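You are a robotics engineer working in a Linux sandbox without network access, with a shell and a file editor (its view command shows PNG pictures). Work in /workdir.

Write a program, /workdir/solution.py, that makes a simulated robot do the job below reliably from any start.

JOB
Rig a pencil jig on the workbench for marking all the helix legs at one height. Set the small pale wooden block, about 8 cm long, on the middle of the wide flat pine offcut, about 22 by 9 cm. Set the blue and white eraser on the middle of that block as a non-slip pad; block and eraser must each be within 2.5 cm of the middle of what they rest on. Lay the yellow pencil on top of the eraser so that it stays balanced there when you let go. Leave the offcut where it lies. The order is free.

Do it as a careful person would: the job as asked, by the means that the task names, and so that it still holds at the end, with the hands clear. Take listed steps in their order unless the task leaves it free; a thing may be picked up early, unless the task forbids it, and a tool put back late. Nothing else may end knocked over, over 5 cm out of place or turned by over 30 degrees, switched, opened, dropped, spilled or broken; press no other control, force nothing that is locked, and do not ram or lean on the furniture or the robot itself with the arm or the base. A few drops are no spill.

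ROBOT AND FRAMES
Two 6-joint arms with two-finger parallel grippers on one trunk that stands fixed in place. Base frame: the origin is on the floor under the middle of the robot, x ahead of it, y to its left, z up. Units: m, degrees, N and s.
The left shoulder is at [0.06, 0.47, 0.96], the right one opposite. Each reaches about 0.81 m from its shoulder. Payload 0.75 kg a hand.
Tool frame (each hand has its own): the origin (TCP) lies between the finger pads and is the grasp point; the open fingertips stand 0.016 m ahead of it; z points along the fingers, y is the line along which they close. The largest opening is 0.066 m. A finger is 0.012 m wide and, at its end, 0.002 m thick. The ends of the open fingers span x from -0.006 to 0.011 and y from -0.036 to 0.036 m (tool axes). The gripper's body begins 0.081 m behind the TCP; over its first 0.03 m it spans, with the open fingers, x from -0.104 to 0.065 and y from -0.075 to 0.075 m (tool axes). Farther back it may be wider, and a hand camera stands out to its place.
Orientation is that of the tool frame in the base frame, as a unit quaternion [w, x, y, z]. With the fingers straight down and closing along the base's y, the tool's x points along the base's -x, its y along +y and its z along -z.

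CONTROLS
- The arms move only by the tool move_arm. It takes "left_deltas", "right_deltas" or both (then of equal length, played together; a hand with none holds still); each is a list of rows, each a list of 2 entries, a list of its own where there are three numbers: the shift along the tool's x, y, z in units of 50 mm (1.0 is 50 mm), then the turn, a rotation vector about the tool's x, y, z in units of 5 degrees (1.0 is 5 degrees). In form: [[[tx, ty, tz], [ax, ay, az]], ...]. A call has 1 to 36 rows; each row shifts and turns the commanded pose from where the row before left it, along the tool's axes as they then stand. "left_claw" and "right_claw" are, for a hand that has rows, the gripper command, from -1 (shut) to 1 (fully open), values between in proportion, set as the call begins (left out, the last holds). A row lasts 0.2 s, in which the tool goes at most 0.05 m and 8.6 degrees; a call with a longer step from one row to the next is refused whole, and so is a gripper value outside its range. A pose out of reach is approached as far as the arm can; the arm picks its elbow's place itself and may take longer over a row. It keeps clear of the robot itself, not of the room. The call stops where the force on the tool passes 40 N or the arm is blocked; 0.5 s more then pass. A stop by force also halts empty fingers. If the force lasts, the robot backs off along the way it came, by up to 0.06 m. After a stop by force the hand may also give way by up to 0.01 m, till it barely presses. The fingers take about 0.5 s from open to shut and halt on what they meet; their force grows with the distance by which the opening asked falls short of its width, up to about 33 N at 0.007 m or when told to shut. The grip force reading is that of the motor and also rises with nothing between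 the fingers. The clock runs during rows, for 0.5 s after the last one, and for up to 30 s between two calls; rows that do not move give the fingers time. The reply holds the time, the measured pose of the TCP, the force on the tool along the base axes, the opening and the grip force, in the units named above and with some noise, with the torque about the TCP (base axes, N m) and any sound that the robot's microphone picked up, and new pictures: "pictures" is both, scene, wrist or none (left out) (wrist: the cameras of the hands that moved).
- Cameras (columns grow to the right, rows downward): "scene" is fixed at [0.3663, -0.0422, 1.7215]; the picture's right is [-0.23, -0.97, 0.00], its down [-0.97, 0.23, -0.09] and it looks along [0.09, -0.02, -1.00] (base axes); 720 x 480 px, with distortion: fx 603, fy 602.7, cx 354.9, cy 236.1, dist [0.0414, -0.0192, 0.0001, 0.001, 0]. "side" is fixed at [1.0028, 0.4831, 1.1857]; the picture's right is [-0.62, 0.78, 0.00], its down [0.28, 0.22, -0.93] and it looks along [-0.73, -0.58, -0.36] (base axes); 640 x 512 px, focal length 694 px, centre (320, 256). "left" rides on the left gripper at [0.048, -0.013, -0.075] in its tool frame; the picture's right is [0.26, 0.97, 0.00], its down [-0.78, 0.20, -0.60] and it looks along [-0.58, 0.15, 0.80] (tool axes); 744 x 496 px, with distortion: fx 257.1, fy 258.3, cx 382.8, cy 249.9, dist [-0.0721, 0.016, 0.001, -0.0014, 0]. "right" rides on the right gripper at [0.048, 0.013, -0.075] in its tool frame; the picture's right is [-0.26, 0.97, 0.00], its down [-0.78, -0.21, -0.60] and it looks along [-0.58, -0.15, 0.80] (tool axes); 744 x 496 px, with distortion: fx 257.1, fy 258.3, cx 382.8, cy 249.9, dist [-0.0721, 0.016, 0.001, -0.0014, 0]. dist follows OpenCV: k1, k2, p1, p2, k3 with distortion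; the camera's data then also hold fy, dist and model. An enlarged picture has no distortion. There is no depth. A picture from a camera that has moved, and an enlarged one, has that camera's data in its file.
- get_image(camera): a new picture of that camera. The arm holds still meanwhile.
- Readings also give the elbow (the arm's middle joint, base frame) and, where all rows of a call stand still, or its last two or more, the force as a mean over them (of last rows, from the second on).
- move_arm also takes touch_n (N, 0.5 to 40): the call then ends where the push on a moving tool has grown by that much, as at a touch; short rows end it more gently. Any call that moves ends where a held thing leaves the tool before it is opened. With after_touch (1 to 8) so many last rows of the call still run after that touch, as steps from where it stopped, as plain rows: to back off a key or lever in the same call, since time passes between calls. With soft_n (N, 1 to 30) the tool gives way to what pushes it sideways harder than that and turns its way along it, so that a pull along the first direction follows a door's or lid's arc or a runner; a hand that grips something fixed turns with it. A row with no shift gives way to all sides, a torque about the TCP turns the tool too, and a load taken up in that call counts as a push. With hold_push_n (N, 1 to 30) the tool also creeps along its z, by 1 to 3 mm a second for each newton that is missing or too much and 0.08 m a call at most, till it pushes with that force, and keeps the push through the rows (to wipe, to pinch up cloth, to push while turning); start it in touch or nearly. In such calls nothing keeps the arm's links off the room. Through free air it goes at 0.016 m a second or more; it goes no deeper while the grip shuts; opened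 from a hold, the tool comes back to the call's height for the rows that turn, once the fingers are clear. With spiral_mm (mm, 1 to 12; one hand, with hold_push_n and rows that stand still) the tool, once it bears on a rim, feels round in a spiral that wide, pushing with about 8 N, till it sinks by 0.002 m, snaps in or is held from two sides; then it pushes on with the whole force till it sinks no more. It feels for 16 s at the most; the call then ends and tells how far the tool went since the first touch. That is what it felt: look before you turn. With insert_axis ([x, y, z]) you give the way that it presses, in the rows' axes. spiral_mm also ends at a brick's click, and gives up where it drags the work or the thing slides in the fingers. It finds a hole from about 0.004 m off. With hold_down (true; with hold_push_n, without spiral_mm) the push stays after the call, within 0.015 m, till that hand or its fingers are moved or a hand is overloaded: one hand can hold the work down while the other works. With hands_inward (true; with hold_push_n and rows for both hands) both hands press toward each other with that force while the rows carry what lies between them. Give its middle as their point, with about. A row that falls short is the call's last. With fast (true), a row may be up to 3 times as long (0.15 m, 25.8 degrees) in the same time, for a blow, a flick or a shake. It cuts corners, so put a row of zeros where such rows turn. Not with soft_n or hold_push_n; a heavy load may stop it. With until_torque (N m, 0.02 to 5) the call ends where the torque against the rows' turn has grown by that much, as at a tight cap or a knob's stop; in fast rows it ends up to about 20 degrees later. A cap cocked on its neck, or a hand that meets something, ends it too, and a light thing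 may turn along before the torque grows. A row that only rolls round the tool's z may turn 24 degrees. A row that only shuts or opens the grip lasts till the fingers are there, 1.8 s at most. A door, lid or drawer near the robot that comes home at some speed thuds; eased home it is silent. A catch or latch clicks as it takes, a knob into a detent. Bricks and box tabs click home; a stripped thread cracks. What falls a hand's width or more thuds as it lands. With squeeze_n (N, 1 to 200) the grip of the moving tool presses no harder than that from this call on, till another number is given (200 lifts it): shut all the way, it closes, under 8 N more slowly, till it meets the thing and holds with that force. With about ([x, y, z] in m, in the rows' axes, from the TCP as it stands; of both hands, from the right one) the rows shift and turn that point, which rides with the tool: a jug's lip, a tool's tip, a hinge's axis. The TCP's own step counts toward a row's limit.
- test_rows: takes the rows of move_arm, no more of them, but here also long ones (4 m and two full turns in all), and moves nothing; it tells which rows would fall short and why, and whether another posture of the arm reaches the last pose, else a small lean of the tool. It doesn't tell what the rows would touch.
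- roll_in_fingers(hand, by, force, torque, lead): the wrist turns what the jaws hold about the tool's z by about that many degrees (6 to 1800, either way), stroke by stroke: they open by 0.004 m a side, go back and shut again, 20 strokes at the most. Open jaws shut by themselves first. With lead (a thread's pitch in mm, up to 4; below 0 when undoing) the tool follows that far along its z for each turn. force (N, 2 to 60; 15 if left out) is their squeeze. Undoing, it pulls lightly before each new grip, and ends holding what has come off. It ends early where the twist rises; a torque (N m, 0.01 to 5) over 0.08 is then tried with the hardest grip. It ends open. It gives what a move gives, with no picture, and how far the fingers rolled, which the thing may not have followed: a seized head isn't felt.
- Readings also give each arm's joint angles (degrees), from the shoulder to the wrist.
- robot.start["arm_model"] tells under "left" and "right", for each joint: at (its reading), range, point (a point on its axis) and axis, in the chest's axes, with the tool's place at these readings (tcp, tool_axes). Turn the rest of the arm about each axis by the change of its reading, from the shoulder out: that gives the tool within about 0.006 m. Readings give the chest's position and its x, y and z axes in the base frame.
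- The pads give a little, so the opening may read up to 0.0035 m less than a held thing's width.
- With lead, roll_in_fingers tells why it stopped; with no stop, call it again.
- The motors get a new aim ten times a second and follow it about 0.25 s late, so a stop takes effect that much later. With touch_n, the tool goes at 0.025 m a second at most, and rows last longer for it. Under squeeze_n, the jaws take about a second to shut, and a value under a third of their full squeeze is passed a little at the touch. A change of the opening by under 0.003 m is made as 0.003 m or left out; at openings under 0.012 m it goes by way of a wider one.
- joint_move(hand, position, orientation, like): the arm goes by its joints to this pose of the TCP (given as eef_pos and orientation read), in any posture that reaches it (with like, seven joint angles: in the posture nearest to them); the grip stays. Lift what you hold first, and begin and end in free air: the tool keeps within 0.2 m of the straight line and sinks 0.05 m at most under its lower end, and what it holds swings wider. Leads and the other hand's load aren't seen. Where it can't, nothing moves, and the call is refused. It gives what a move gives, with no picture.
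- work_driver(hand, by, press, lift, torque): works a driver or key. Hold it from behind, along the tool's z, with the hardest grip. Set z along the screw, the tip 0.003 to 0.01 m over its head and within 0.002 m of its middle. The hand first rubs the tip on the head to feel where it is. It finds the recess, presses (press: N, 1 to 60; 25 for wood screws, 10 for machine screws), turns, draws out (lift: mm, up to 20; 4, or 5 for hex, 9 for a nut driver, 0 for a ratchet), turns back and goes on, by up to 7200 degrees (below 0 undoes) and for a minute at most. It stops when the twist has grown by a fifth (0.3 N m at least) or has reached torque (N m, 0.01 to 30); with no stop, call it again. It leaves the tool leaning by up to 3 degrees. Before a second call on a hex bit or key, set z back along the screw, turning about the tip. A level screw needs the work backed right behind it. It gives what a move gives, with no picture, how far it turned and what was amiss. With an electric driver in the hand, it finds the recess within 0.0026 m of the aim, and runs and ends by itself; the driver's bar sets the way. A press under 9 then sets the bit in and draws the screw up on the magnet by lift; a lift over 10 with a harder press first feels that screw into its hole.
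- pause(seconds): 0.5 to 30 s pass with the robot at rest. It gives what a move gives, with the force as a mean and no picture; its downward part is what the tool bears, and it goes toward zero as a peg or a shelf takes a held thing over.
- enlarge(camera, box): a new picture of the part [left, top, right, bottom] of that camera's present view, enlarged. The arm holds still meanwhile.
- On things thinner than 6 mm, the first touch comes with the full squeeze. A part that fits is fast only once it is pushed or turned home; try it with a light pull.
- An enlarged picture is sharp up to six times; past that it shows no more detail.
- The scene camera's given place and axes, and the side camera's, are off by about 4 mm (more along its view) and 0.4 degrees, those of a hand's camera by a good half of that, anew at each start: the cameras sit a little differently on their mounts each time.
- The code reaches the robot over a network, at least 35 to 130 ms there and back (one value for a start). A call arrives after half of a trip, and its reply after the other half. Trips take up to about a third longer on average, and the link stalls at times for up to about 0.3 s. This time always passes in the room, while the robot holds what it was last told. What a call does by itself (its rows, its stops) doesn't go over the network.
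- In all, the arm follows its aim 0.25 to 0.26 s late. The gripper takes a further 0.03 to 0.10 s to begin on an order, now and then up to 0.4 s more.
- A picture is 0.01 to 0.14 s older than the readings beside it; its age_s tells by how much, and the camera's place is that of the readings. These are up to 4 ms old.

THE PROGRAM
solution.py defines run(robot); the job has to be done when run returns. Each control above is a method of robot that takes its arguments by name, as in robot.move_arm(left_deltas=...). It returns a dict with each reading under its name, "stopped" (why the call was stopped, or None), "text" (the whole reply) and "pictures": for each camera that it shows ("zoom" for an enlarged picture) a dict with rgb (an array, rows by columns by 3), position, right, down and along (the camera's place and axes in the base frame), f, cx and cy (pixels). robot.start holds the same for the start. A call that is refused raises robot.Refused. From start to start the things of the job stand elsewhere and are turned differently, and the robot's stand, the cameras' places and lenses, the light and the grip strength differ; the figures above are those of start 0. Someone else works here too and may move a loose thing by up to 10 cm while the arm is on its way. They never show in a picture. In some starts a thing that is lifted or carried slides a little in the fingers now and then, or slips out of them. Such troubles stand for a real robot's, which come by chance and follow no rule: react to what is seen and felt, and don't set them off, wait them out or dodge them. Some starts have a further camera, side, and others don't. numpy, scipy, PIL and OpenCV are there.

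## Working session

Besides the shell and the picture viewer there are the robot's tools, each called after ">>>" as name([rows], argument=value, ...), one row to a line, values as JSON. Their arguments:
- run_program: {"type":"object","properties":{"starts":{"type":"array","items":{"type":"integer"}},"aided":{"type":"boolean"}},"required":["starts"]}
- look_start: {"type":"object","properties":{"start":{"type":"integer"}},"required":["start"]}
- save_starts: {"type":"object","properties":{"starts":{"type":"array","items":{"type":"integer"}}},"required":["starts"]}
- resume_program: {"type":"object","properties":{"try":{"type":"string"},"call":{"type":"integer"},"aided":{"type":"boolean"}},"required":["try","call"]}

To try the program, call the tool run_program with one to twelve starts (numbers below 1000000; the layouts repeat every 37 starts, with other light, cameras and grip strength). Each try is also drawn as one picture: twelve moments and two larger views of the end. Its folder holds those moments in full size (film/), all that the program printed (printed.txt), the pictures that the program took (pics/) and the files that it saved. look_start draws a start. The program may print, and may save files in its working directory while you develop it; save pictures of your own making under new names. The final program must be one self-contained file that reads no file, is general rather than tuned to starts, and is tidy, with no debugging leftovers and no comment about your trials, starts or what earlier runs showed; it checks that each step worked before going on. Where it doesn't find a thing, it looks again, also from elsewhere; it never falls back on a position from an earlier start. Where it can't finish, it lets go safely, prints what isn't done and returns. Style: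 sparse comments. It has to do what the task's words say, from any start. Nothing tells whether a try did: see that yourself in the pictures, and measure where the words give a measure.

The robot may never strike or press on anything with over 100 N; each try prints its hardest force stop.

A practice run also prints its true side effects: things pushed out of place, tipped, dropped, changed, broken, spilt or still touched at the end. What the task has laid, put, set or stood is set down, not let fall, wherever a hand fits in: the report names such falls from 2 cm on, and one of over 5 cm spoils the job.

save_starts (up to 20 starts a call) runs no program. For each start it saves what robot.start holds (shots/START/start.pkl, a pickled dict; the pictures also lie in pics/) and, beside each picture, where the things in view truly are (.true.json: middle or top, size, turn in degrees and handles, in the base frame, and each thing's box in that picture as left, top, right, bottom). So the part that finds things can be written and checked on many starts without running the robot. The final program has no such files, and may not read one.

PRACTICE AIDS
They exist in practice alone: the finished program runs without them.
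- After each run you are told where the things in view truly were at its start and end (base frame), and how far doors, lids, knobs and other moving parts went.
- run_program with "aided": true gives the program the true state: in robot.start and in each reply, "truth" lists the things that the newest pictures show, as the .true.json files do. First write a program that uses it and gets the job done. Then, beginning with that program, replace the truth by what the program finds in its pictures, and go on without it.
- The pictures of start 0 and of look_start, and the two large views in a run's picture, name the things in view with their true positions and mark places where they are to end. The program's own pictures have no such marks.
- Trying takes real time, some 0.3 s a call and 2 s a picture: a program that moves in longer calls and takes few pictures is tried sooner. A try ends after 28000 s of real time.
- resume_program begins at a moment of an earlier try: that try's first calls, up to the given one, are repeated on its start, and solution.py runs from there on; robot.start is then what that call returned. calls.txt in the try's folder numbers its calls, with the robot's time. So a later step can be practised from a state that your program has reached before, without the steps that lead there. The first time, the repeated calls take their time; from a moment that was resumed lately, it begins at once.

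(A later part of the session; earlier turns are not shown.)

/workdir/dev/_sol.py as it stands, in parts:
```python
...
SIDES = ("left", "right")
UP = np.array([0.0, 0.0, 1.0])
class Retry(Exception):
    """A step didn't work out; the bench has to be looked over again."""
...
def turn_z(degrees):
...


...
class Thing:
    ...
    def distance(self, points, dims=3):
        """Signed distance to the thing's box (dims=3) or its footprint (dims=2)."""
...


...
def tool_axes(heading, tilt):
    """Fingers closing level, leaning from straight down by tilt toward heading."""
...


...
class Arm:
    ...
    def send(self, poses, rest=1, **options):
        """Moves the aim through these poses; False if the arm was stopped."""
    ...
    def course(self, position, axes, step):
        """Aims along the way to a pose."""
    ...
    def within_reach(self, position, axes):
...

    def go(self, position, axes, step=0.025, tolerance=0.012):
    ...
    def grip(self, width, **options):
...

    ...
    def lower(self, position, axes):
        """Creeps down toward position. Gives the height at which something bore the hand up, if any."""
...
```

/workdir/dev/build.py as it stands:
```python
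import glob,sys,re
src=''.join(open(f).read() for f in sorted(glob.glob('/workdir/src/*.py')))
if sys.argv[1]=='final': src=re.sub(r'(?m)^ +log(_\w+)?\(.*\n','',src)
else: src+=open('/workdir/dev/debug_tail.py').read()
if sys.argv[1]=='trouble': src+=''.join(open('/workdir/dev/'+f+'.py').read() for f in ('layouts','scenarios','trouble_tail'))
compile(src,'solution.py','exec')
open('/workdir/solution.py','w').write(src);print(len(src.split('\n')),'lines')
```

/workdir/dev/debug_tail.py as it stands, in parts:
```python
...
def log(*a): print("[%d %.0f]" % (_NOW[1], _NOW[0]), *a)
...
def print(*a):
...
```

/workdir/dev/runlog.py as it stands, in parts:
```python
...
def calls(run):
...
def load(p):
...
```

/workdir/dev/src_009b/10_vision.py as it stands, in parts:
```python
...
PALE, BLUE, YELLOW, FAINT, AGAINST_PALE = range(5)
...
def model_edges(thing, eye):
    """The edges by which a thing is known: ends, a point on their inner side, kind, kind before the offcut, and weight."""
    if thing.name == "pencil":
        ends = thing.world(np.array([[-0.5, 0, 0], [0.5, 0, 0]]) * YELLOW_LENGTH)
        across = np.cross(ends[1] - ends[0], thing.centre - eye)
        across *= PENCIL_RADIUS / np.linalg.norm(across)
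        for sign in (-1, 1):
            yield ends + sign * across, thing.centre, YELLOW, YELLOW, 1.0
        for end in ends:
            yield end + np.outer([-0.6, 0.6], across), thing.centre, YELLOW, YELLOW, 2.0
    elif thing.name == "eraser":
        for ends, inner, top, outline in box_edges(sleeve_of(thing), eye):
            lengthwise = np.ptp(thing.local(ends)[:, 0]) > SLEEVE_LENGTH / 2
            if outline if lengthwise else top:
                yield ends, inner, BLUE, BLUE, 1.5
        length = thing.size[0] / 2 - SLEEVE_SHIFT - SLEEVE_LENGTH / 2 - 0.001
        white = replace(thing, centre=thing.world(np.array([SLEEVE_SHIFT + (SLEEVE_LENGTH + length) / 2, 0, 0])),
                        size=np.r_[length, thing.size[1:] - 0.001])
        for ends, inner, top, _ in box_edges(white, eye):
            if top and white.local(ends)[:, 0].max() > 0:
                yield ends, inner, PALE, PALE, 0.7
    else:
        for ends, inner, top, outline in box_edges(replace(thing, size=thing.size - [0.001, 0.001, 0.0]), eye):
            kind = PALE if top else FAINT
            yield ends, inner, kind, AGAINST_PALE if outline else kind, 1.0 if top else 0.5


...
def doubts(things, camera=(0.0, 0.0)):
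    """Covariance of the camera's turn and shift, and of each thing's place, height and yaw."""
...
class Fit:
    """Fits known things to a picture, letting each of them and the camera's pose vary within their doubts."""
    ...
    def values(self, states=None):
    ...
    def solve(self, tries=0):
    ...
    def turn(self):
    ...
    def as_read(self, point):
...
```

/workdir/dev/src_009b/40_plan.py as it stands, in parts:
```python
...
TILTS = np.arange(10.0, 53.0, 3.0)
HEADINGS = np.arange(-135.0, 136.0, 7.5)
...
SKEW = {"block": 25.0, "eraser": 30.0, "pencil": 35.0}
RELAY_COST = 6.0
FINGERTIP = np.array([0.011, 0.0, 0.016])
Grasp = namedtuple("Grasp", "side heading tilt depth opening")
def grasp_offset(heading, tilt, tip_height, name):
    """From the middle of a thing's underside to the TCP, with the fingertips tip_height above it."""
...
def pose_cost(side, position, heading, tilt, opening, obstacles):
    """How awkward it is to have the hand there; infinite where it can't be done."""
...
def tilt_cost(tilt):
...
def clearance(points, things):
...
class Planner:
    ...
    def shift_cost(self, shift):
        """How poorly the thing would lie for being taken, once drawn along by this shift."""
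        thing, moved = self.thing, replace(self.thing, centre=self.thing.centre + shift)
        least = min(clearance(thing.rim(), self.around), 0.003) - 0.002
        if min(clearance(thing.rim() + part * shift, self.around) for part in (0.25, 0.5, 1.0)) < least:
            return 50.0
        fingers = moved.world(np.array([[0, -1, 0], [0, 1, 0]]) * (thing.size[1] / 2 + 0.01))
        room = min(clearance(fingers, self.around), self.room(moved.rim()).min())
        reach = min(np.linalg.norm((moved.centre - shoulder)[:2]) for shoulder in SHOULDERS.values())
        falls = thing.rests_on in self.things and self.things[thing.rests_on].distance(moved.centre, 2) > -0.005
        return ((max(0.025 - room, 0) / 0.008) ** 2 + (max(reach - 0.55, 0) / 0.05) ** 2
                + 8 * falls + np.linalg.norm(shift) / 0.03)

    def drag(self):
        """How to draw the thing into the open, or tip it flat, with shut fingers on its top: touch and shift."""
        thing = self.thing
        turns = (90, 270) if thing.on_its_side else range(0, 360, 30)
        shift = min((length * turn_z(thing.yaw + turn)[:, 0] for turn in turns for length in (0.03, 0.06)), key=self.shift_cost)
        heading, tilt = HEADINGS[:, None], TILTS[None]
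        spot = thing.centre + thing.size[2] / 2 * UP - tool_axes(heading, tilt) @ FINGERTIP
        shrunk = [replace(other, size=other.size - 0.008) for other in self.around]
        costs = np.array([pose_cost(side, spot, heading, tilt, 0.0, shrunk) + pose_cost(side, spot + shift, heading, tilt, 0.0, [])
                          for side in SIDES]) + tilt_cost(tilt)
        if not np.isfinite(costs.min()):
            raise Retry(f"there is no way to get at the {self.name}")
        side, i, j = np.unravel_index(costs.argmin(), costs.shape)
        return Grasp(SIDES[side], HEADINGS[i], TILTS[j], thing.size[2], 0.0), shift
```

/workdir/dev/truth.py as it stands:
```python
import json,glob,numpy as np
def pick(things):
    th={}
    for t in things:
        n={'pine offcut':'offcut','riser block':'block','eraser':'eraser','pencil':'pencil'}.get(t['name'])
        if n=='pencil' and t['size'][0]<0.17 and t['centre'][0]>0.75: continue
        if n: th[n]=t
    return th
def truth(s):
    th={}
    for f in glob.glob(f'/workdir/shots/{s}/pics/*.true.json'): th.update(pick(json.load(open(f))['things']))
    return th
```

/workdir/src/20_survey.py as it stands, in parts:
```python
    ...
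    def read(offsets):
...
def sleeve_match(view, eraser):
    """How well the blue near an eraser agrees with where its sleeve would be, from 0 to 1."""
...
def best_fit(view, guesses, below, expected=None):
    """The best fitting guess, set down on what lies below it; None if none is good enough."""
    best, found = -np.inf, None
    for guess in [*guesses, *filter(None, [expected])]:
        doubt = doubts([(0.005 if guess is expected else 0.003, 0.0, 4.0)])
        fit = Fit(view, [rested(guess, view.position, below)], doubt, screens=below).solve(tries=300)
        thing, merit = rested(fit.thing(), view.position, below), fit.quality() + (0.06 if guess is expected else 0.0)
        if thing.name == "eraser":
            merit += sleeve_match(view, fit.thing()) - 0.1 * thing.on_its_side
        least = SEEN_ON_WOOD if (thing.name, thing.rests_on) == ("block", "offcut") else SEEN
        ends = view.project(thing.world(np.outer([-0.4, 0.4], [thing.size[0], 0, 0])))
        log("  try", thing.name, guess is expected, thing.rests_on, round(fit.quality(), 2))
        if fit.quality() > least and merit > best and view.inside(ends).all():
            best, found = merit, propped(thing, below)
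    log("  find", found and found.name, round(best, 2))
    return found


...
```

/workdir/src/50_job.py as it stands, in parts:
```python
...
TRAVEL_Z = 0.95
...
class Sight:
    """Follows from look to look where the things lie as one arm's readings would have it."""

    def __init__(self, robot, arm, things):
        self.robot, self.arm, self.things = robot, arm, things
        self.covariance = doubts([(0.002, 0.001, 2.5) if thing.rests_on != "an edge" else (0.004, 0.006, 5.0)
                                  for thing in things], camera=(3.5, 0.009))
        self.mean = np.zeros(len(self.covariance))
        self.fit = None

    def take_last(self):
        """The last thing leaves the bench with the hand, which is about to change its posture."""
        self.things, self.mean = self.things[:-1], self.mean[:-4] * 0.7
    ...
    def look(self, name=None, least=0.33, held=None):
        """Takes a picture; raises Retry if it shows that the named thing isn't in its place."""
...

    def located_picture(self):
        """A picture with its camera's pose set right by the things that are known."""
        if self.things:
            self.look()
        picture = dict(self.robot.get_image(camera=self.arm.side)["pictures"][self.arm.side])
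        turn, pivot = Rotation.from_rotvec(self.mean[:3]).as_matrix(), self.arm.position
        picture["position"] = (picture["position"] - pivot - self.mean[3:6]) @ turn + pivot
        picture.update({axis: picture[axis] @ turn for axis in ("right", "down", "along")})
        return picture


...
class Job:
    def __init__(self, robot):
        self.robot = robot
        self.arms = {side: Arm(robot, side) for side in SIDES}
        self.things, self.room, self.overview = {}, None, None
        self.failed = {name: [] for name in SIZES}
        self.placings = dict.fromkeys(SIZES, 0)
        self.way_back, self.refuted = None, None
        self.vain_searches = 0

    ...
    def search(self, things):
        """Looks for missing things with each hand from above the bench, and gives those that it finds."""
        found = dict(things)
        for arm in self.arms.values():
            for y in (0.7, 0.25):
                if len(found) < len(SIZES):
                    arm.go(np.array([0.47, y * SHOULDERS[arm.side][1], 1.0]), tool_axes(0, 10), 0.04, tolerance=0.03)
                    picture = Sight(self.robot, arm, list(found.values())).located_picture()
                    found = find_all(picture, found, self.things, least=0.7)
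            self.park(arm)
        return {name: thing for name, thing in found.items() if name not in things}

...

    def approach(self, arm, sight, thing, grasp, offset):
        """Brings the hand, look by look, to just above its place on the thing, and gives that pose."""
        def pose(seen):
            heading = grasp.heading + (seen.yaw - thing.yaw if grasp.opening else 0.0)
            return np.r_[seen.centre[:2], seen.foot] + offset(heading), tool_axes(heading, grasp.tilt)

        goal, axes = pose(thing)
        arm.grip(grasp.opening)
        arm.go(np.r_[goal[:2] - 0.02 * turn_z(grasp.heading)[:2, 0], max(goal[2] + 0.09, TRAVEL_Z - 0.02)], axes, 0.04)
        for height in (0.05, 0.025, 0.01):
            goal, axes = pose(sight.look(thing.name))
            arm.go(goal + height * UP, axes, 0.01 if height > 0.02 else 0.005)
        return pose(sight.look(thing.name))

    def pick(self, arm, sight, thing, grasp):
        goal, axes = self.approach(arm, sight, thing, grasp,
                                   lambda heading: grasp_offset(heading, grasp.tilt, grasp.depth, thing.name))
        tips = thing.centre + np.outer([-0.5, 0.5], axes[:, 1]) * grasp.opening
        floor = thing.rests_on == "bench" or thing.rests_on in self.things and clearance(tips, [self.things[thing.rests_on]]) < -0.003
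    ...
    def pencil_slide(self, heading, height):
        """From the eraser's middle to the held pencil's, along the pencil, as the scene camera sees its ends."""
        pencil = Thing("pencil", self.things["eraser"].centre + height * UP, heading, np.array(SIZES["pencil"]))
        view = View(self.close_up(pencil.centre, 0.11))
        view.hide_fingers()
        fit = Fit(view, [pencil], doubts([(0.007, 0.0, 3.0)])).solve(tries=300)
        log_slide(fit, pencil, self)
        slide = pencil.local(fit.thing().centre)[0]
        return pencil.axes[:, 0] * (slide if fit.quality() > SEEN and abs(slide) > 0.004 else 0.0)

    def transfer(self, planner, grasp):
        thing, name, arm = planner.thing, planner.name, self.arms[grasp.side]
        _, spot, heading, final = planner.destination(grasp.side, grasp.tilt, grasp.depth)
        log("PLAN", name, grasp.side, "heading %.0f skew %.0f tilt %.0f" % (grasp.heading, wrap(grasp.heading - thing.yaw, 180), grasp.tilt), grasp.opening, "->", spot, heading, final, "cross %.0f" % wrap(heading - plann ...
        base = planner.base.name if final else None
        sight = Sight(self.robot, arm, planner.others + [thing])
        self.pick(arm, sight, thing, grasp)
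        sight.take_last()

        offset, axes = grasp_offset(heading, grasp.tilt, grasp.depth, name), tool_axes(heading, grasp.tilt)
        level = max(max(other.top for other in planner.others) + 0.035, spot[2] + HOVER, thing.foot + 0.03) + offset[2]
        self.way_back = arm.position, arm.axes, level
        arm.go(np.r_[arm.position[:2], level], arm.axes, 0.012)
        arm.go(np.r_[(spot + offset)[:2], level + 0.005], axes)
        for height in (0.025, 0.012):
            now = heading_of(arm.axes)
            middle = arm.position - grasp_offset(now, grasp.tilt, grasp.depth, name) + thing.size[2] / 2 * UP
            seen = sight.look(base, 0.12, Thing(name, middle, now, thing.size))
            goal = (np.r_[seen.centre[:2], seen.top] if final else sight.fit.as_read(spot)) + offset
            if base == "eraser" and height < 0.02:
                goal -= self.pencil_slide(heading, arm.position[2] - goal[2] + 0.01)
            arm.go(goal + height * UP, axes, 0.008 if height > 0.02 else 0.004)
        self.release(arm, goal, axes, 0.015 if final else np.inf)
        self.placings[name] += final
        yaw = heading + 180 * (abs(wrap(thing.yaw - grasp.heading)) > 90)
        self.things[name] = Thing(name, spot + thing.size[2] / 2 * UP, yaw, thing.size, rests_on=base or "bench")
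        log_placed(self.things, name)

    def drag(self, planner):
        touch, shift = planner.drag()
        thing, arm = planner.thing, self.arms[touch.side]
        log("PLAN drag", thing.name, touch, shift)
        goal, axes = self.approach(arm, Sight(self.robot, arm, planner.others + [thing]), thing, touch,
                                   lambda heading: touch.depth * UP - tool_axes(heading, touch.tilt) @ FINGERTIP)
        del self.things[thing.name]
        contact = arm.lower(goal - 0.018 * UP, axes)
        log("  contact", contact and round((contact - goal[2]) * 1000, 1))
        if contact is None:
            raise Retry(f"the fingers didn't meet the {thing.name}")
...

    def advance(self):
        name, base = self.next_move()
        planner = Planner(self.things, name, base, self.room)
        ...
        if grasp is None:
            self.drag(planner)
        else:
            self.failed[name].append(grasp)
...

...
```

```bash
cd /workdir && cat dev/seqtest.py dev/lib.py dev/runlog.py dev/replay.py; ls runs | tr '\n' ' '; grep -n "^\[21[12] " runs/014_start38/log.txt
```

```text
"""Replays the overhead surveys of logged runs: seqtest.py GLOB [offset_mm]"""
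from runlog import *
from truth import pick
import lib,sys,time,types
S=lib.load(['00','10','20','30','40','50']);rng=np.random.default_rng(0)
TR=[]
S.log=lambda *a:TR.append(a[1:]) if 'try' in a[0] and a[1]=='block' else None
for d in sorted(glob.glob('/workdir/runs/'+sys.argv[1])):
    L=calls(d);last={};prev={};n=0
    for j,e in enumerate(L):
        if e['pictures'] and e.get('truth'): last.update(pick(e['truth']))
        if 'scene' not in e['pictures']: continue
        n+=1
        if n>5: break
        z=L[j+1]['pictures'].get('zoom') if j+1<len(L) else None
        job=S.Job.__new__(S.Job);job.robot=types.SimpleNamespace(get_image=lambda camera:{'pictures':{'scene':load(e['pictures']['scene'])}})
        job.close_up=lambda *a:load(z or e['pictures']['scene'])
        exp=dict(prev)
        for name,base in S.STEPS:
            if prev and name in last and base in prev and name in prev and abs(last[name]['centre'][2]-prev[base].top-S.SIZES[name][2]/2)<.002 and prev[name].rests_on!=base:
                shift=(prev['offcut'].centre-last['offcut']['centre'])*[1,1,0]
                yaw=last[name]['yaw']
                off=S.turn_z(yaw)@np.array([rng.choice([-1,1])*float(sys.argv[2])/1000,rng.normal()*.002,0])
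                exp[name]=S.Thing(name,np.array(last[name]['centre'])+shift+off,yaw+rng.normal()*2,np.array(S.SIZES[name]),rests_on=base)
        job.things=exp;t0=time.time();TR.clear();T=job.overhead_survey({});prev=T;out=[]
        sh=(T['offcut'].centre-last['offcut']['centre'])*[1,1,0] if 'offcut' in T else 0
        for k in S.SIZES:
            if k not in T: out.append(k[:3]+' MISSING');continue
            if k not in last: out.append(k[:3]+' no truth');continue
            t=T[k];er=S.turn_z(t.yaw).T@(t.centre-last[k]['centre']-sh)*1000;dy=S.wrap(t.yaw-last[k]['yaw'],360 if k=='eraser' else 180)
            bad=np.abs(er).max()>4 or abs(dy)>4
            out.append(f'{k[:3]} {er[0]:3.0f}{er[1]:3.0f}{er[2]:3.0f} {dy:3.0f} {t.rests_on[:3]}{"!" if bad else " "}')
        print(d[-11:],f"{e['i']:3d}",'|'.join(out),f'{time.time()-t0:.1f}s',' '.join(f'{"E" if a[1] else "g"}{a[2][0]}{a[3]:.2f}' for a in TR),flush=True)
import glob,sys,types
def load(parts):
    src=''.join(open(f).read() for f in sorted(glob.glob('/workdir/src/*.py')) if f.split('/')[-1][:2] in parts)
    m=types.ModuleType('sol');sys.modules['sol']=m;m.log=lambda *a:None
    open('/workdir/dev/_sol.py','w').write(src)
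    exec(compile(src,'/workdir/dev/_sol.py','exec'),m.__dict__);return m
import pickle,glob,cv2,numpy as np,collections
def calls(run):
    L=pickle.load(open(run+'/log.pkl','rb'));files=collections.defaultdict(list)
    for f in sorted(glob.glob(run+'/pics/*.png'),key=lambda f:int(f.split('/')[-1].split('_')[0])):
        n,c=f.split('/')[-1][:-4].split('_')[:2]
        if int(n)>0: files[c].append(f)
    for i,e in enumerate(L):
        e['i']=i+1
        if i and 'left_eef_pos' not in e: e.update({k:v for k,v in L[i-1].items() if k.startswith(('left','right'))})
        for c,p in e['pictures'].items(): p['file']=files[c].pop(0)
    return L
def load(p):
    p=dict(p);p['rgb']=cv2.imread(p['file'])[:,:,::-1].copy();return p
"""Replays hand looks with the block's prior displaced; error of the block's top middle against the reference."""
from refset import *
D=pickle.load(open('refset.pkl','rb'));rng=np.random.default_rng(1);errs=[];Q=[]
sig=float(sys.argv[1])
for o in D:
    f=o['e']['fit']
    if not(f['name']=='block'): continue
    T=[S.Thing(**t) for t in o['ref']];names=[t.name for t in T];b=names.index('block')
    if not o['q'][names.index('offcut')]>.5: continue
    v=view_of(o['e']);ref=S.Thing(**o['read'][b]);es=[]
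    for k in range(4):
        a=rng.uniform(0,6.28);d=np.array([np.cos(a),np.sin(a),0])*float(sys.argv[2])
        P=[S.replace(t,centre=t.centre+d*(t.name=='block')) for t in T]
        mean=np.r_[o['values'][:6]+rng.normal(size=6)*np.r_[[.015]*3,[.003]*3],np.zeros(4*len(T))]
        fit=S.Fit(v,P,S.doubts([(sig if t.name=='block' else .002,.001,2.5) for t in T],camera=(2,.005)),mean,f['pivot']).solve(tries=1000)
        e=ref.local(fit.thing(b).centre)*1000;errs.append(e);es.append(e[:2].round(0).tolist());Q.append(fit.quality(b))
    if np.abs(es).max()>4: print(o['run'][-11:],o['e']['i'],f['holding'],es,np.round(Q[-4:],2))
errs=np.abs(errs);print(len(errs),'along',np.percentile(errs[:,0],[50,90,97,100]).round(1),'across',np.percentile(errs[:,1],[50,90,97,100]).round(1),'q',np.nanpercentile(Q,[0,3,10,50]).round(2))
003_start0 004_start4 005_start0 005_start2 006_start0 006_start1 007_start10 007_start11 007_start12 007_start13 007_start2 007_start3 007_start4 007_start5 007_start6 007_start7 007_start8 007_start9 008_start13 008_start14 008_start15 008_start16 008_start17 008_start18 008_start19 008_start20 008_start21 008_start22 008_start6 008_start7 009_start13 009_start14 009_start16 009_start17 009_start20 009_start23 009_start24 009_start25 009_start26 009_start27 009_start28 009_start29 010_start23 010_start30 010_start31 010_start32 010_start33 010_start34 010_start35 010_start36 011_start23 012_start23 013_start23 014_start37 014_start38 014_start39 014_start40 014_start41 014_start42 014_start43 014_start44 014_start60 014_start66 375:[211 269]   try pencil False eraser 0.64
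376:[211 269]   find pencil 0.64
377:[211 269]   try eraser False block 0.51
378:[211 269]   try eraser False block 0.32
379:[211 269]   try eraser False block 0.55
380:[211 269]   try eraser False block 0.4
381:[211 269]   try eraser True block nan
382:[211 269]   find eraser 1.35
383:[211 269]   guess offcut 0.94
384:[211 269]   try offcut False bench 0.78
385:[211 269]   try offcut True bench 0.78
386:[211 269]   find offcut 0.84
387:[211 269]   guess block 0.42
388:[211 269]   try block True offcut 0.57
389:[211 269]   find block 0.63
390:[211 269]   try eraser False block 0.51
391:[211 269]   try eraser False block 0.32
392:[211 269]   try eraser False block 0.55
393:[211 269]   try eraser False block 0.4
394:[211 269]   try eraser True block nan
395:[211 269]   find eraser 1.35
396:[211 269]   try pencil False block 0.63
397:[211 269]   find pencil 0.63
398:[212 269]   try pencil False eraser 0.69
399:[212 269]   find pencil 0.69
400:[212 269]   try eraser False block 0.52
401:[212 269]   try eraser False block 0.45
402:[212 269]   try eraser False block 0.6
403:[212 269]   try eraser False block 0.48
404:[212 269]   try eraser True block 0.52
405:[212 269]   find eraser 1.41
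406:[212 269]   guess block 0.34
407:[212 269]   try block True offcut 0.51
408:[212 269]   find block 0.57
409:[212 269]   try eraser False block 0.52
410:[212 269]   try eraser False block 0.45
411:[212 269]   try eraser False block 0.6
412:[212 269]   try eraser False block 0.48
413:[212 269]   try eraser True block 0.52
414:[212 269]   find eraser 1.41
415:[212 269]   try pencil False block 0.68
416:[212 269]   find pencil 0.68
417:[212 269] SURVEY offcut [ 0.581 -0.037  0.81 ] 178 on bench [-5, 13, 1] | block [ 0.587 -0.039  0.838] 19 on offcut [-4, 12, 0] | eraser [ 0.583 -0.042  0.868] 35 on block [-6, 13, 5] | pencil [ 0.585 -0.046  0.861] 35 on block [-7, 15, -11]
418:[212 269]   cost 13.307603224465087
419:[212 269] PLAN pencil right heading 35 skew 0 tilt 40 0.036 -> [0.47 0.08 0.8 ] 60.0 False cross 62
```

```bash
cd /workdir/dev && cat > c1.py <<'E'
from runlog import *
import lib,sys
S=lib.load(['00','10','20','30','40','50'])
L=calls('/workdir/runs/014_start38')
p=load(L[211]['pictures']['zoom'])
cv2.imwrite('o.png',cv2.resize(p['rgb'][:,:,::-1],None,fx=1.3,fy=1.3))
print(p['rgb'].shape)
for t in L[211]['truth']: print(t)
E
python c1.py; grep -n "SURVEY\|PLACED\|PLAN" ../runs/014_start38/log.txt
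```

```text
(482, 720, 3)
{'name': 'riser block', 'centre': [0.591, -0.051, 0.838], 'size': [0.076, 0.038, 0.038], 'yaw': 19.0, 'tilt': 0, 'foot_top_z': [0.819, 0.857]}
{'name': 'pine offcut', 'centre': [0.586, -0.05, 0.809], 'size': [0.22, 0.089, 0.019], 'yaw': -2.0, 'tilt': 0, 'foot_top_z': [0.8, 0.819]}
{'name': 'eraser', 'centre': [0.589, -0.055, 0.863], 'size': [0.062, 0.022, 0.012], 'yaw': 35.0, 'tilt': 0, 'foot_top_z': [0.857, 0.869]}
{'name': 'pencil', 'centre': [0.592, -0.061, 0.872], 'size': [0.18, 0.008, 0.007], 'yaw': 35.0, 'tilt': 0, 'foot_top_z': [0.869, 0.876]}
24:[3 7] SURVEY offcut [ 0.581 -0.037  0.81 ] 178 on bench [-5, 13, 1] | block [ 0.632 -0.2    0.819] -0 on bench [-5, 12, 0] | eraser [ 0.463 -0.202  0.806] -0 on bench [-5, 13, 0] | pencil [0.537 0.156 0.804] 146 on bench [-5, 13, 1]
26:[3 7] PLAN block right heading -0 skew 0 tilt 40 0.066 -> [ 0.5807 -0.0371  0.819 ] 37.5 True cross 39
80:[31 47] SURVEY offcut [ 0.581 -0.037  0.81 ] 178 on bench [-5, 13, 1] | block [ 0.606 -0.007  0.838] 42 on offcut [-4, 13, 0] | eraser [ 0.463 -0.202  0.806] -0 on bench [-5, 13, 0] | pencil [0.536 0.156 0.804] 146 on bench [-6, 13, 1]
82:[31 47] PLAN block right heading 42 skew 0 tilt 46 0.066 -> [ 0.5808 -0.0372  0.819 ] 22.5 True cross 24
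126:[73 94] PLACED block err [-6.   1.  -1.5] yaw 4.5
157:[77 99] SURVEY offcut [ 0.581 -0.037  0.81 ] 178 on bench [-5, 13, 1] | block [ 0.587 -0.039  0.838] 18 on offcut [-4, 12, 0] | eraser [ 0.463 -0.202  0.806] -0 on bench [-5, 13, 0] | pencil [0.537 0.156 0.804] 146 on bench [-5, 13, 1]
159:[77 99] PLAN eraser right heading -0 skew 0 tilt 40 0.056 -> [ 0.587  -0.0388  0.857 ] 37.5 True cross 19
208:[124 154] PLACED eraser err [ 4.2  4.4 -1.5] yaw 1.5
249:[128 160] SURVEY offcut [ 0.581 -0.037  0.81 ] 178 on bench [-5, 13, 1] | block [ 0.587 -0.039  0.838] 18 on offcut [-4, 12, 0] | eraser [ 0.583 -0.043  0.863] 34 on block [-5, 13, 0] | pencil [0.537 0.156 0.804] 145 on bench [-5, 13, 1]
251:[128 160] PLAN pencil left heading -35 skew -0 tilt 19 0.036 -> [0.45 0.08 0.8 ] -105.0 False cross 41
286:[162 206] PLACED pencil err [ 1.1 -3.9 -2. ] yaw 5.0
327:[166 214] SURVEY offcut [ 0.581 -0.037  0.81 ] 178 on bench [-5, 13, 1] | block [ 0.587 -0.039  0.838] 18 on offcut [-4, 12, 0] | eraser [ 0.583 -0.043  0.863] 34 on block [-5, 13, 0] | pencil [0.448 0.084 0.804] 70 on bench [-5, 12, 1]
329:[166 214] PLAN pencil right heading 70 skew 0 tilt 40 0.036 -> [ 0.583  -0.0434  0.869 ] 37.5 True cross 4
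373:[209 265] PLACED pencil err [-2.8  3.7 -2. ] yaw 2.5
417:[212 269] SURVEY offcut [ 0.581 -0.037  0.81 ] 178 on bench [-5, 13, 1] | block [ 0.587 -0.039  0.838] 19 on offcut [-4, 12, 0] | eraser [ 0.583 -0.042  0.868] 35 on block [-6, 13, 5] | pencil [ 0.585 -0.046  0.861] 35 on block [-7, 15, -11]
419:[212 269] PLAN pencil right heading 35 skew 0 tilt 40 0.036 -> [0.47 0.08 0.8 ] 60.0 False cross 62
472:[225 292] SURVEY offcut [ 0.581 -0.037  0.81 ] 178 on bench [-5, 13, 1] | block [ 0.587 -0.039  0.838] 18 on offcut [-4, 12, 0] | eraser [ 0.581 -0.041  0.868] 35 on block [-6, 13, 5] | pencil [ 0.576 -0.034  0.823] 35 on offcut [-14, 26, -49]
517:[227 292] SURVEY offcut [ 0.581 -0.037  0.81 ] 178 on bench [-5, 13, 1] | block [ 0.587 -0.039  0.838] 19 on offcut [-4, 12, 0] | eraser [ 0.581 -0.041  0.868] 35 on block [-6, 13, 5] | pencil [ 0.583 -0.045  0.861] 35 on block [-7, 15, -11]
519:[227 292] PLAN pencil right heading 35 skew 0 tilt 40 0.036 -> [0.47 0.08 0.8 ] 60.0 False cross 62
572:[240 319] SURVEY offcut [ 0.581 -0.037  0.81 ] 178 on bench [-5, 13, 1] | block [ 0.587 -0.038  0.838] 18 on offcut [-4, 13, 0] | eraser [ 0.58  -0.04   0.868] 35 on block [-6, 14, 5] | pencil [ 0.575 -0.034  0.823] 36 on offcut [-14, 26, -49]
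617:[242 319] SURVEY offcut [ 0.581 -0.037  0.81 ] 178 on bench [-5, 13, 1] | block [ 0.587 -0.038  0.838] 18 on offcut [-4, 13, 0] | eraser [ 0.58  -0.04   0.868] 35 on block [-6, 14, 5] | pencil [ 0.582 -0.045  0.861] 36 on block [-7, 15, -11]
619:[242 319] PLAN pencil right heading 36 skew 0 tilt 34 0.036 -> [ 0.63 -0.2   0.8 ] 60.0 False cross 62
680:[262 352] SURVEY offcut [ 0.581 -0.037  0.81 ] 178 on bench [-5, 13, 1] | block [ 0.588 -0.037  0.838] 18 on offcut [-4, 13, 0] | pencil [ 0.582 -0.042  0.861] 35 on block [-8, 15, -11] | eraser [ 0.581 -0.038  0.868] 35 on block [-5, 14, 5]
682:[262 352] PLAN pencil right heading 35 skew 0 tilt 34 0.036 -> [ 0.63 -0.2   0.8 ] 60.0 False cross 62
744:[283 382] SURVEY offcut [ 0.581 -0.037  0.81 ] 178 on bench [-5, 12, 1] | block [ 0.589 -0.036  0.838] 18 on offcut [-4, 13, 0] | pencil [ 0.582 -0.039  0.878] 35 on an edge [-8, 16, 6] | eraser [ 0.581 -0.035  0.868] 34 on block [-5, 14, 5]
746:[283 382] PLAN pencil right heading 35 skew 0 tilt 46 0.036 -> [0.45 0.08 0.8 ] 75.0 False cross 77
783:[319 430] PLACED pencil err [-3.2 -6.3 -2. ] yaw 1.0
824:[323 437] SURVEY offcut [ 0.581 -0.037  0.81 ] 178 on bench [-5, 12, 1] | block [ 0.589 -0.035  0.838] 18 on offcut [-4, 13, 0] | eraser [ 0.584 -0.035  0.863] 33 on block [-4, 12, 0] | pencil [0.455 0.086 0.804] 74 on bench [-5, 13, 1]
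826:[323 437] PLAN pencil right heading 74 skew 0 tilt 43 0.036 -> [ 0.5835 -0.0346  0.869 ] 37.5 True cross 4
868:[364 486] PLACED pencil err [-2.7  2.  -2. ] yaw 2.5
912:[367 490] SURVEY offcut [ 0.581 -0.037  0.81 ] 178 on bench [-5, 12, 1] | block [ 0.589 -0.035  0.838] 18 on offcut [-4, 13, 0] | eraser [ 0.583 -0.035  0.863] 33 on block [-5, 12, 0] | pencil [ 0.586 -0.038  0.873] 35 on eraser [-6, 11, 1]
```

View /workdir/dev/o.png

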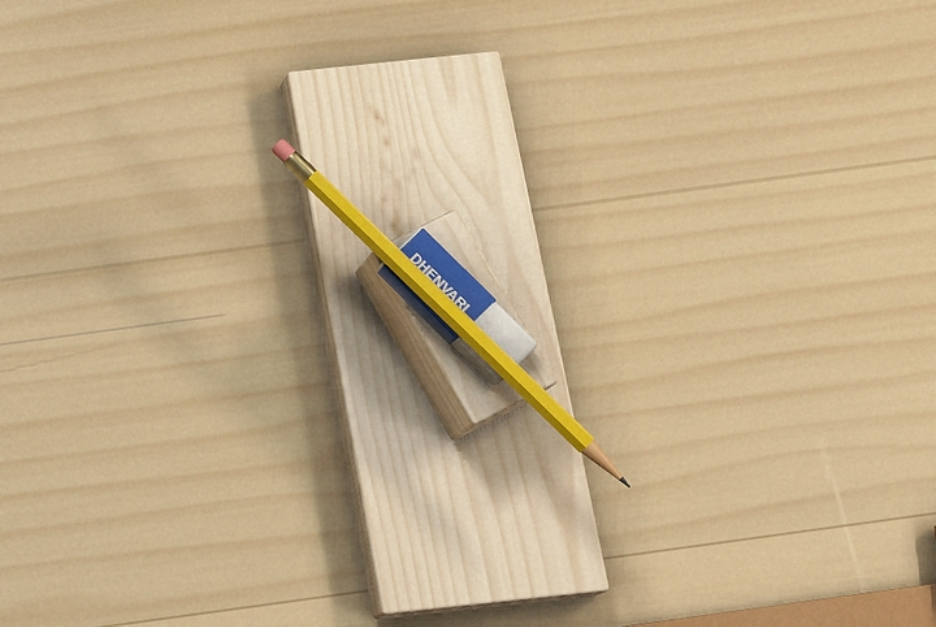

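```bash
cd /workdir && rm -rf dev/src_014 && cp -r src dev/src_014 && python - <<'E'
import re
def sub(f,a,b,n=1):
    s=open(f).read(); assert s.count(a)==n,(f,a,s.count(a)); open(f,'w').write(s.replace(a,b))
V,SV,P,J='src/10_vision.py','src/20_survey.py','src/40_plan.py','src/50_job.py'
# B
sub(V,"thing.centre, YELLOW, YELLOW, 2.0","thing.centre, YELLOW, YELLOW, 4.5")
sub(J,"""    def __init__(self, robot, arm, things):
        self.robot, self.arm, self.things = robot, arm, things
""","""    def __init__(self, robot, arm, things, earlier=None):
        self.robot, self.arm, self.things = robot, arm, things
""")
sub(J,"""        self.mean = np.zeros(len(self.covariance))
        self.fit = None
""","""        self.mean = np.zeros(len(self.covariance))
        if earlier:
            self.mean[3:6] = 0.6 * earlier.mean[3:6]
        self.fit = None
""")
sub(J,"""        self.way_back, self.refuted = None, None
""","""        self.sight, self.way_back, self.refuted = None, None, None
""")
sub(J,"Sight(self.robot, arm, list(found.values())).located_picture()","Sight(self.robot, arm, list(found.values()), self.sight).located_picture()")
sub(J,"fit = Fit(view, [pencil], doubts([(0.007, 0.0, 3.0)])).solve(tries=300)","fit = Fit(view, [pencil], doubts([(0.012, 0.0, 3.0)])).solve(tries=1000)")
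# A
sub(J,"""    def located_picture(self):""","""    def reading_at(self, point):
        \"\"\"What the arm will read with its TCP at a point of the last look: the hand is askew, but the arm's motion isn't.\"\"\"
        return (point - self.fit.pivot) @ self.fit.turn() + self.fit.pivot

    def located_picture(self):""")
sub(J,"""    def approach(self, arm, sight, thing, grasp, offset):
        \"\"\"Brings the hand, look by look, to just above its place on the thing, and gives that pose.\"\"\"
        def pose(seen):
            heading = grasp.heading + (seen.yaw - thing.yaw if grasp.opening else 0.0)
            return np.r_[seen.centre[:2], seen.foot] + offset(heading), tool_axes(heading, grasp.tilt)

        goal, axes = pose(thing)
        arm.grip(grasp.opening)
        arm.go(np.r_[goal[:2] - 0.02 * turn_z(grasp.heading)[:2, 0], max(goal[2] + 0.09, TRAVEL_Z - 0.02)], axes, 0.04)
        for height in (0.05, 0.025, 0.01):
            goal, axes = pose(sight.look(thing.name))
            arm.go(goal + height * UP, axes, 0.01 if height > 0.02 else 0.005)
        return pose(sight.look(thing.name))

    def pick(self, arm, sight, thing, grasp):
        goal, axes = self.approach(arm, sight, thing, grasp,
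                                   lambda heading: grasp_offset(heading, grasp.tilt, grasp.depth, thing.name))
""","""    def approach(self, planner, grasp, offset):
        \"\"\"Brings the hand, look by look, to just above its place at the thing, and gives that pose.\"\"\"
        def pose(seen):
            heading = grasp.heading + (seen.yaw - thing.yaw if grasp.opening else 0.0)
            return np.r_[seen.centre[:2], seen.foot] + offset(heading), tool_axes(heading, grasp.tilt)

        thing, arm = planner.thing, self.arms[grasp.side]
        self.sight = Sight(self.robot, arm, planner.others + [thing], self.sight)
        goal, axes = pose(thing)
        arm.grip(grasp.opening)
        goal = np.r_[goal[:2] - 0.02 * turn_z(grasp.heading)[:2, 0], max(goal[2] + 0.09, TRAVEL_Z - 0.02)]
        for step, height in ((0.04, 0.0), (0.01, 0.05), (0.01, 0.025), (0.005, 0.01)):
            arm.go(goal + height * UP, axes, step)
            goal, axes = pose(self.sight.look(thing.name))
            goal = self.sight.reading_at(goal)
        return goal, axes

    def pick(self, planner, grasp):
        thing, arm = planner.thing, self.arms[grasp.side]
        goal, axes = self.approach(planner, grasp, lambda heading: grasp_offset(heading, grasp.tilt, grasp.depth, thing.name))
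""")
sub(J,"""        sight = Sight(self.robot, arm, planner.others + [thing])
        self.pick(arm, sight, thing, grasp)
        sight.take_last()
""","""        self.pick(planner, grasp)
        self.sight.take_last()
""")
sub(J,"""            seen = sight.look(base, 0.12, Thing(name, middle, now, thing.size))
            goal = (np.r_[seen.centre[:2], seen.top] if final else sight.fit.as_read(spot)) + offset
""","""            seen = self.sight.look(base, 0.12, Thing(name, middle, now, thing.size))
            goal = self.sight.reading_at((np.r_[seen.centre[:2], seen.top] if final else self.sight.fit.as_read(spot)) + offset)
""")
# C
sub(SV,"""            merit += sleeve_match(view, fit.thing()) - 0.1 * thing.on_its_side
""","""            lay_flat_there = expected and not expected.on_its_side and expected.distance(thing.centre) < 0.005
            merit += sleeve_match(view, fit.thing()) - (0.5 if lay_flat_there else 0.1) * thing.on_its_side
""")
# D
s=open(P).read(); i=s.index("    def drag(self):")
s=s[:i]+'''    def stroke(self, tip, shift, obstacles):
        """The best way to bring shut fingertips to a point and along a shift: its cost and the grasp."""
        heading, tilt = HEADINGS[:, None], TILTS[None]
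        spot = np.r_[self.thing.centre[:2], self.thing.foot] + tip - tool_axes(heading, tilt) @ FINGERTIP
        shrunk = [replace(other, size=other.size - 0.008) for other in self.around]
        costs = tilt_cost(tilt) + np.array([pose_cost(side, spot, heading, tilt, 0.0, shrunk + obstacles)
                                            + pose_cost(side, spot + shift, heading, tilt, 0.0, []) for side in SIDES])
        side, i, j = np.unravel_index(costs.argmin(), costs.shape)
        return costs.min(), Grasp(SIDES[side], HEADINGS[i], TILTS[j], tip[2], 0.0)

    def nudge(self):
        """How shut fingers tip the thing flat from its side, or else draw it into the open by its top: grasp, tip and shift."""
        thing, options = self.thing, []
        for way in (thing.axes[:, 1], -thing.axes[:, 1]) if thing.on_its_side else ():
            tip, shift = 0.006 * UP - 0.022 * way, 0.036 * way + 0.013 * UP
            cost, grasp = self.stroke(tip, shift, [thing])
            if self.room(thing.centre + tip) > 0.012 and clearance(thing.centre + tip, self.around) > 0.01:
                options.append((cost + self.shift_cost(0.02 * way), grasp, tip, shift))
        if min([option[0] for option in options], default=np.inf) >= BLOCKED:
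            shift = min((length * turn_z(thing.yaw + turn)[:, 0] for turn in range(0, 360, 30) for length in (0.03, 0.06)), key=self.shift_cost)
            options = [(*self.stroke(thing.size[2] * UP, shift, []), thing.size[2] * UP, shift - 0.01 * UP)]
        cost, *best = min(options, key=lambda option: option[0])
        if not np.isfinite(cost):
            raise Retry(f"there is no way to get at the {self.name}")
        return best
'''
open(P,'w').write(s)
sub(P,"            return 50.0\n","            return BLOCKED\n")
sub(P,"RELAY_COST = 6.0\n","RELAY_COST, BLOCKED = 6.0, 50.0\n")
s=open(J).read(); i=s.index("    def drag(self, planner):"); j=s.index("    def advance(self):")
s=s[:i]+'''    def nudge(self, planner):
        grasp, tip, shift = planner.nudge()
        thing, arm = planner.thing, self.arms[grasp.side]
        log("PLAN nudge", thing.name, grasp, tip, shift)
        goal, axes = self.approach(planner, grasp, lambda heading: tip - tool_axes(heading, grasp.tilt) @ FINGERTIP)
        del self.things[thing.name]
        if shift[2] > 0:
            arm.go(goal, axes, 0.004)
        elif arm.lower(goal - 0.018 * UP, axes) is None:
            raise Retry(f"the fingers didn't meet the {thing.name}")
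        arm.send(arm.course(arm.within_reach(arm.position + shift, axes), axes, 0.003))
        log("  nudged", ((arm.position - goal - shift) * 1000).round(1), arm.reply[arm.side + "_wrist_force"])

'''+s[j:]
open(J,'w').write(s)
sub(J,"            self.drag(planner)\n","            self.nudge(planner)\n")
E
python dev/build.py trouble; grep -n "SURVEY\|PLAN\|FORCED\|Trouble" runs/014_start39/log.txt | cut -c1-260 | head -30; cat runs/014_start39/calls.txt | head -3
```

```text
1415 lines
24:[3 7] SURVEY offcut [0.519 0.104 0.81 ] 40 on bench [-3, 1, 1] | block [ 0.502 -0.066  0.819] -0 on bench [-2, 2, 0] | eraser [ 0.595 -0.255  0.806] 361 on bench [-3, 2, 0] | pencil [0.471 0.293 0.804] 22 on bench [0, 1, 1]
26:[3 7] PLAN block left heading -20 skew -20 tilt 43 0.066 -> [0.5195 0.1044 0.819 ] 7.5 True cross -33
46:[22 36] FORCED ('block', 'carry', 0.3)
49:Trouble: forced drop of the block.
74:[27 46] SURVEY offcut [0.519 0.105 0.81 ] 40 on bench [-3, 2, 1] | block [ 0.497 -0.007  0.819] 36 on bench [-3, 1, 0] | eraser [ 0.595 -0.255  0.806] 361 on bench [-3, 2, 0] | pencil [0.471 0.293 0.804] 22 on bench [0, 1, 1]
76:[27 46] PLAN block right heading 36 skew 0 tilt 28 0.06 -> [ 0.47 -0.08  0.8 ] 105.0 False cross 65
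146:[71 109] SURVEY offcut [0.519 0.104 0.81 ] 40 on bench [-3, 1, 1] | block [ 0.47  -0.079  0.819] 104 on bench [-2, 2, 0] | eraser [ 0.595 -0.255  0.806] 361 on bench [-3, 2, 0] | pencil [0.471 0.293 0.804] 22 on bench [0, 1, 1]
148:[71 109] PLAN block left heading -71 skew 5 tilt 40 0.066 -> [0.5194 0.1044 0.819 ] 7.5 True cross -33
229:[123 176] SURVEY offcut [0.52  0.104 0.81 ] 40 on bench [-2, 1, 1] | block [0.528 0.108 0.838] 190 on offcut [-1, 1, 0] | eraser [ 0.595 -0.255  0.806] 361 on bench [-3, 2, 0] | pencil [0.471 0.293 0.804] 22 on bench [0, 1, 1]
231:[123 176] PLAN eraser right heading 1 skew 0 tilt 22 0.056 -> [ 0.47 -0.08  0.8 ] 120.0 False cross -70
306:[169 242] SURVEY offcut [0.52  0.104 0.81 ] 40 on bench [-2, 1, 1] | block [0.528 0.108 0.838] 190 on offcut [-1, 1, 0] | eraser [ 0.47  -0.08   0.806] 119 on bench [-2, 1, 0] | pencil [0.471 0.293 0.804] 22 on bench [0, 1, 1]
308:[169 242] PLAN eraser left heading -61 skew 0 tilt 40 0.056 -> [0.5278 0.1081 0.857 ] 0.0 True cross -10
315:Trouble: the eraser isn't where it should be.
344:[180 264] SURVEY offcut [0.52  0.104 0.81 ] 40 on bench [-2, 1, 1] | block [0.528 0.108 0.838] 190 on offcut [-1, 1, 0] | eraser [ 0.534 -0.065  0.806] 118 on bench [-2, 1, 0] | pencil [0.471 0.293 0.804] 22 on bench [0, 1, 1]
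346:[180 264] PLAN eraser left heading -56 skew 6 tilt 40 0.056 -> [0.5278 0.1081 0.857 ] 0.0 True cross -10
375:[208 305] FORCED ('eraser', 'near', (0, -20, 6))
378:Trouble: forced drop of the eraser.
407:[215 317] SURVEY offcut [0.52  0.104 0.81 ] 40 on bench [-2, 1, 1] | block [0.528 0.108 0.838] 190 on offcut [-1, 1, 0] | eraser [0.559 0.017 0.811] 236 on bench [-3, 1, 0] | pencil [0.471 0.293 0.804] 22 on bench [0, 1, 1]
408:[215 317] PLAN drag eraser Grasp(side='right', heading=np.float64(45.0), tilt=np.float64(46.0), depth=np.float64(0.022), opening=0.0) [ 0.0248 -0.0168  0.    ]
454:[236 352] SURVEY offcut [0.52  0.104 0.81 ] 40 on bench [-2, 1, 1] | block [0.528 0.108 0.838] 190 on offcut [-1, 1, 0] | eraser [0.559 0.018 0.811] 236 on bench [-3, 2, 0] | pencil [0.47  0.293 0.804] 22 on bench [-1, 1, 1]
455:[236 352] PLAN drag eraser Grasp(side='right', heading=np.float64(45.0), tilt=np.float64(46.0), depth=np.float64(0.022), opening=0.0) [ 0.0248 -0.0168  0.    ]
503:[259 388] SURVEY offcut [0.52  0.104 0.81 ] 40 on bench [-2, 1, 1] | block [0.528 0.108 0.838] 190 on offcut [-1, 1, 0] | eraser [0.559 0.018 0.811] 236 on bench [-3, 2, 0] | pencil [0.47  0.293 0.804] 22 on bench [-1, 1, 1]
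504:[259 388] PLAN drag eraser Grasp(side='right', heading=np.float64(45.0), tilt=np.float64(46.0), depth=np.float64(0.022), opening=0.0) [ 0.0248 -0.0168  0.    ]
551:[281 424] SURVEY offcut [0.52  0.104 0.81 ] 40 on bench [-2, 1, 1] | block [0.528 0.108 0.838] 190 on offcut [-1, 1, 0] | eraser [0.56  0.017 0.811] 236 on bench [-2, 1, 0] | pencil [0.47  0.293 0.804] 22 on bench [-1, 1, 1]
552:[281 424] PLAN drag eraser Grasp(side='right', heading=np.float64(45.0), tilt=np.float64(46.0), depth=np.float64(0.022), opening=0.0) [ 0.0249 -0.0168  0.    ]
600:[304 460] SURVEY offcut [0.52  0.104 0.81 ] 40 on bench [-2, 1, 1] | block [0.528 0.108 0.838] 190 on offcut [-1, 1, 0] | eraser [0.559 0.017 0.811] 236 on bench [-3, 1, 0] | pencil [0.47  0.293 0.804] 22 on bench [-1, 1, 1]
601:[304 460] PLAN drag eraser Grasp(side='right', heading=np.float64(45.0), tilt=np.float64(46.0), depth=np.float64(0.022), opening=0.0) [ 0.0249 -0.0168  0.    ]
649:[327 496] SURVEY offcut [0.52  0.104 0.81 ] 40 on bench [-2, 1, 1] | block [0.528 0.108 0.838] 190 on offcut [-1, 1, 0] | eraser [0.56  0.017 0.811] 236 on bench [-2, 1, 0] | pencil [0.47  0.293 0.804] 22 on bench [-1, 1, 1]
650:[327 496] PLAN drag eraser Grasp(side='right', heading=np.float64(45.0), tilt=np.float64(46.0), depth=np.float64(0.022), opening=0.0) [ 0.0249 -0.0168  0.    ]
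696:[348 531] SURVEY offcut [0.52  0.104 0.81 ] 40 on bench [-2, 1, 1] | block [0.528 0.108 0.838] 190 on offcut [-1, 1, 0] | eraser [0.56  0.017 0.811] 236 on bench [-2, 1, 0] | pencil [0.47  0.293 0.804] 22 on bench [-1, 1, 1]
1 3.5 s move_arm
2 7.1 s move_arm
3 7.3 s get_image
```

```bash
cd /workdir && python dev/build.py debug; sed -n '208,218p' runs/014_start39/calls.txt
```

```text
1363 lines
208 305.1 s move_arm
209 307.0 s move_arm
210 309.2 s move_arm
211 311.1 s move_arm
212 312.3 s move_arm
213 316.6 s move_arm
214 316.8 s get_image
215 318.9 s enlarge
216 322.2 s move_arm
217 326.6 s move_arm
218 326.8 s get_image
```

>>> resume_program(try="014_start39", call=214, aided=true)

```text
start 39: the program ran to its end; ended at 678 s after 248 calls; force stops 0; side effects: none; picture: runs/015_start39/film.png
truly, at the start (base frame, m): riser block middle [0.504, -0.068, 0.819], turned 0.0 degrees; pine offcut middle [0.522, 0.103, 0.809], turned 40.0 degrees; eraser middle [0.598, -0.257, 0.806], turned 0.0 degrees; pencil middle [0.471, 0.292, 0.803], turned -158.0 degrees
truly, at the end (base frame, m): riser block middle [0.53, 0.107, 0.838], turned -170.0 degrees; pine offcut middle [0.522, 0.103, 0.809], turned 40.0 degrees; eraser middle [0.53, 0.104, 0.863], turned 3.0 degrees; pencil middle [0.528, 0.101, 0.872], turned -177.0 degrees
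truly, parts that move: first batten screw turns from 0 (shut) to 1800 (open) degrees: -0 at the start, -0 to -0 on the way, -0 at the end
The jig is rigged.
```

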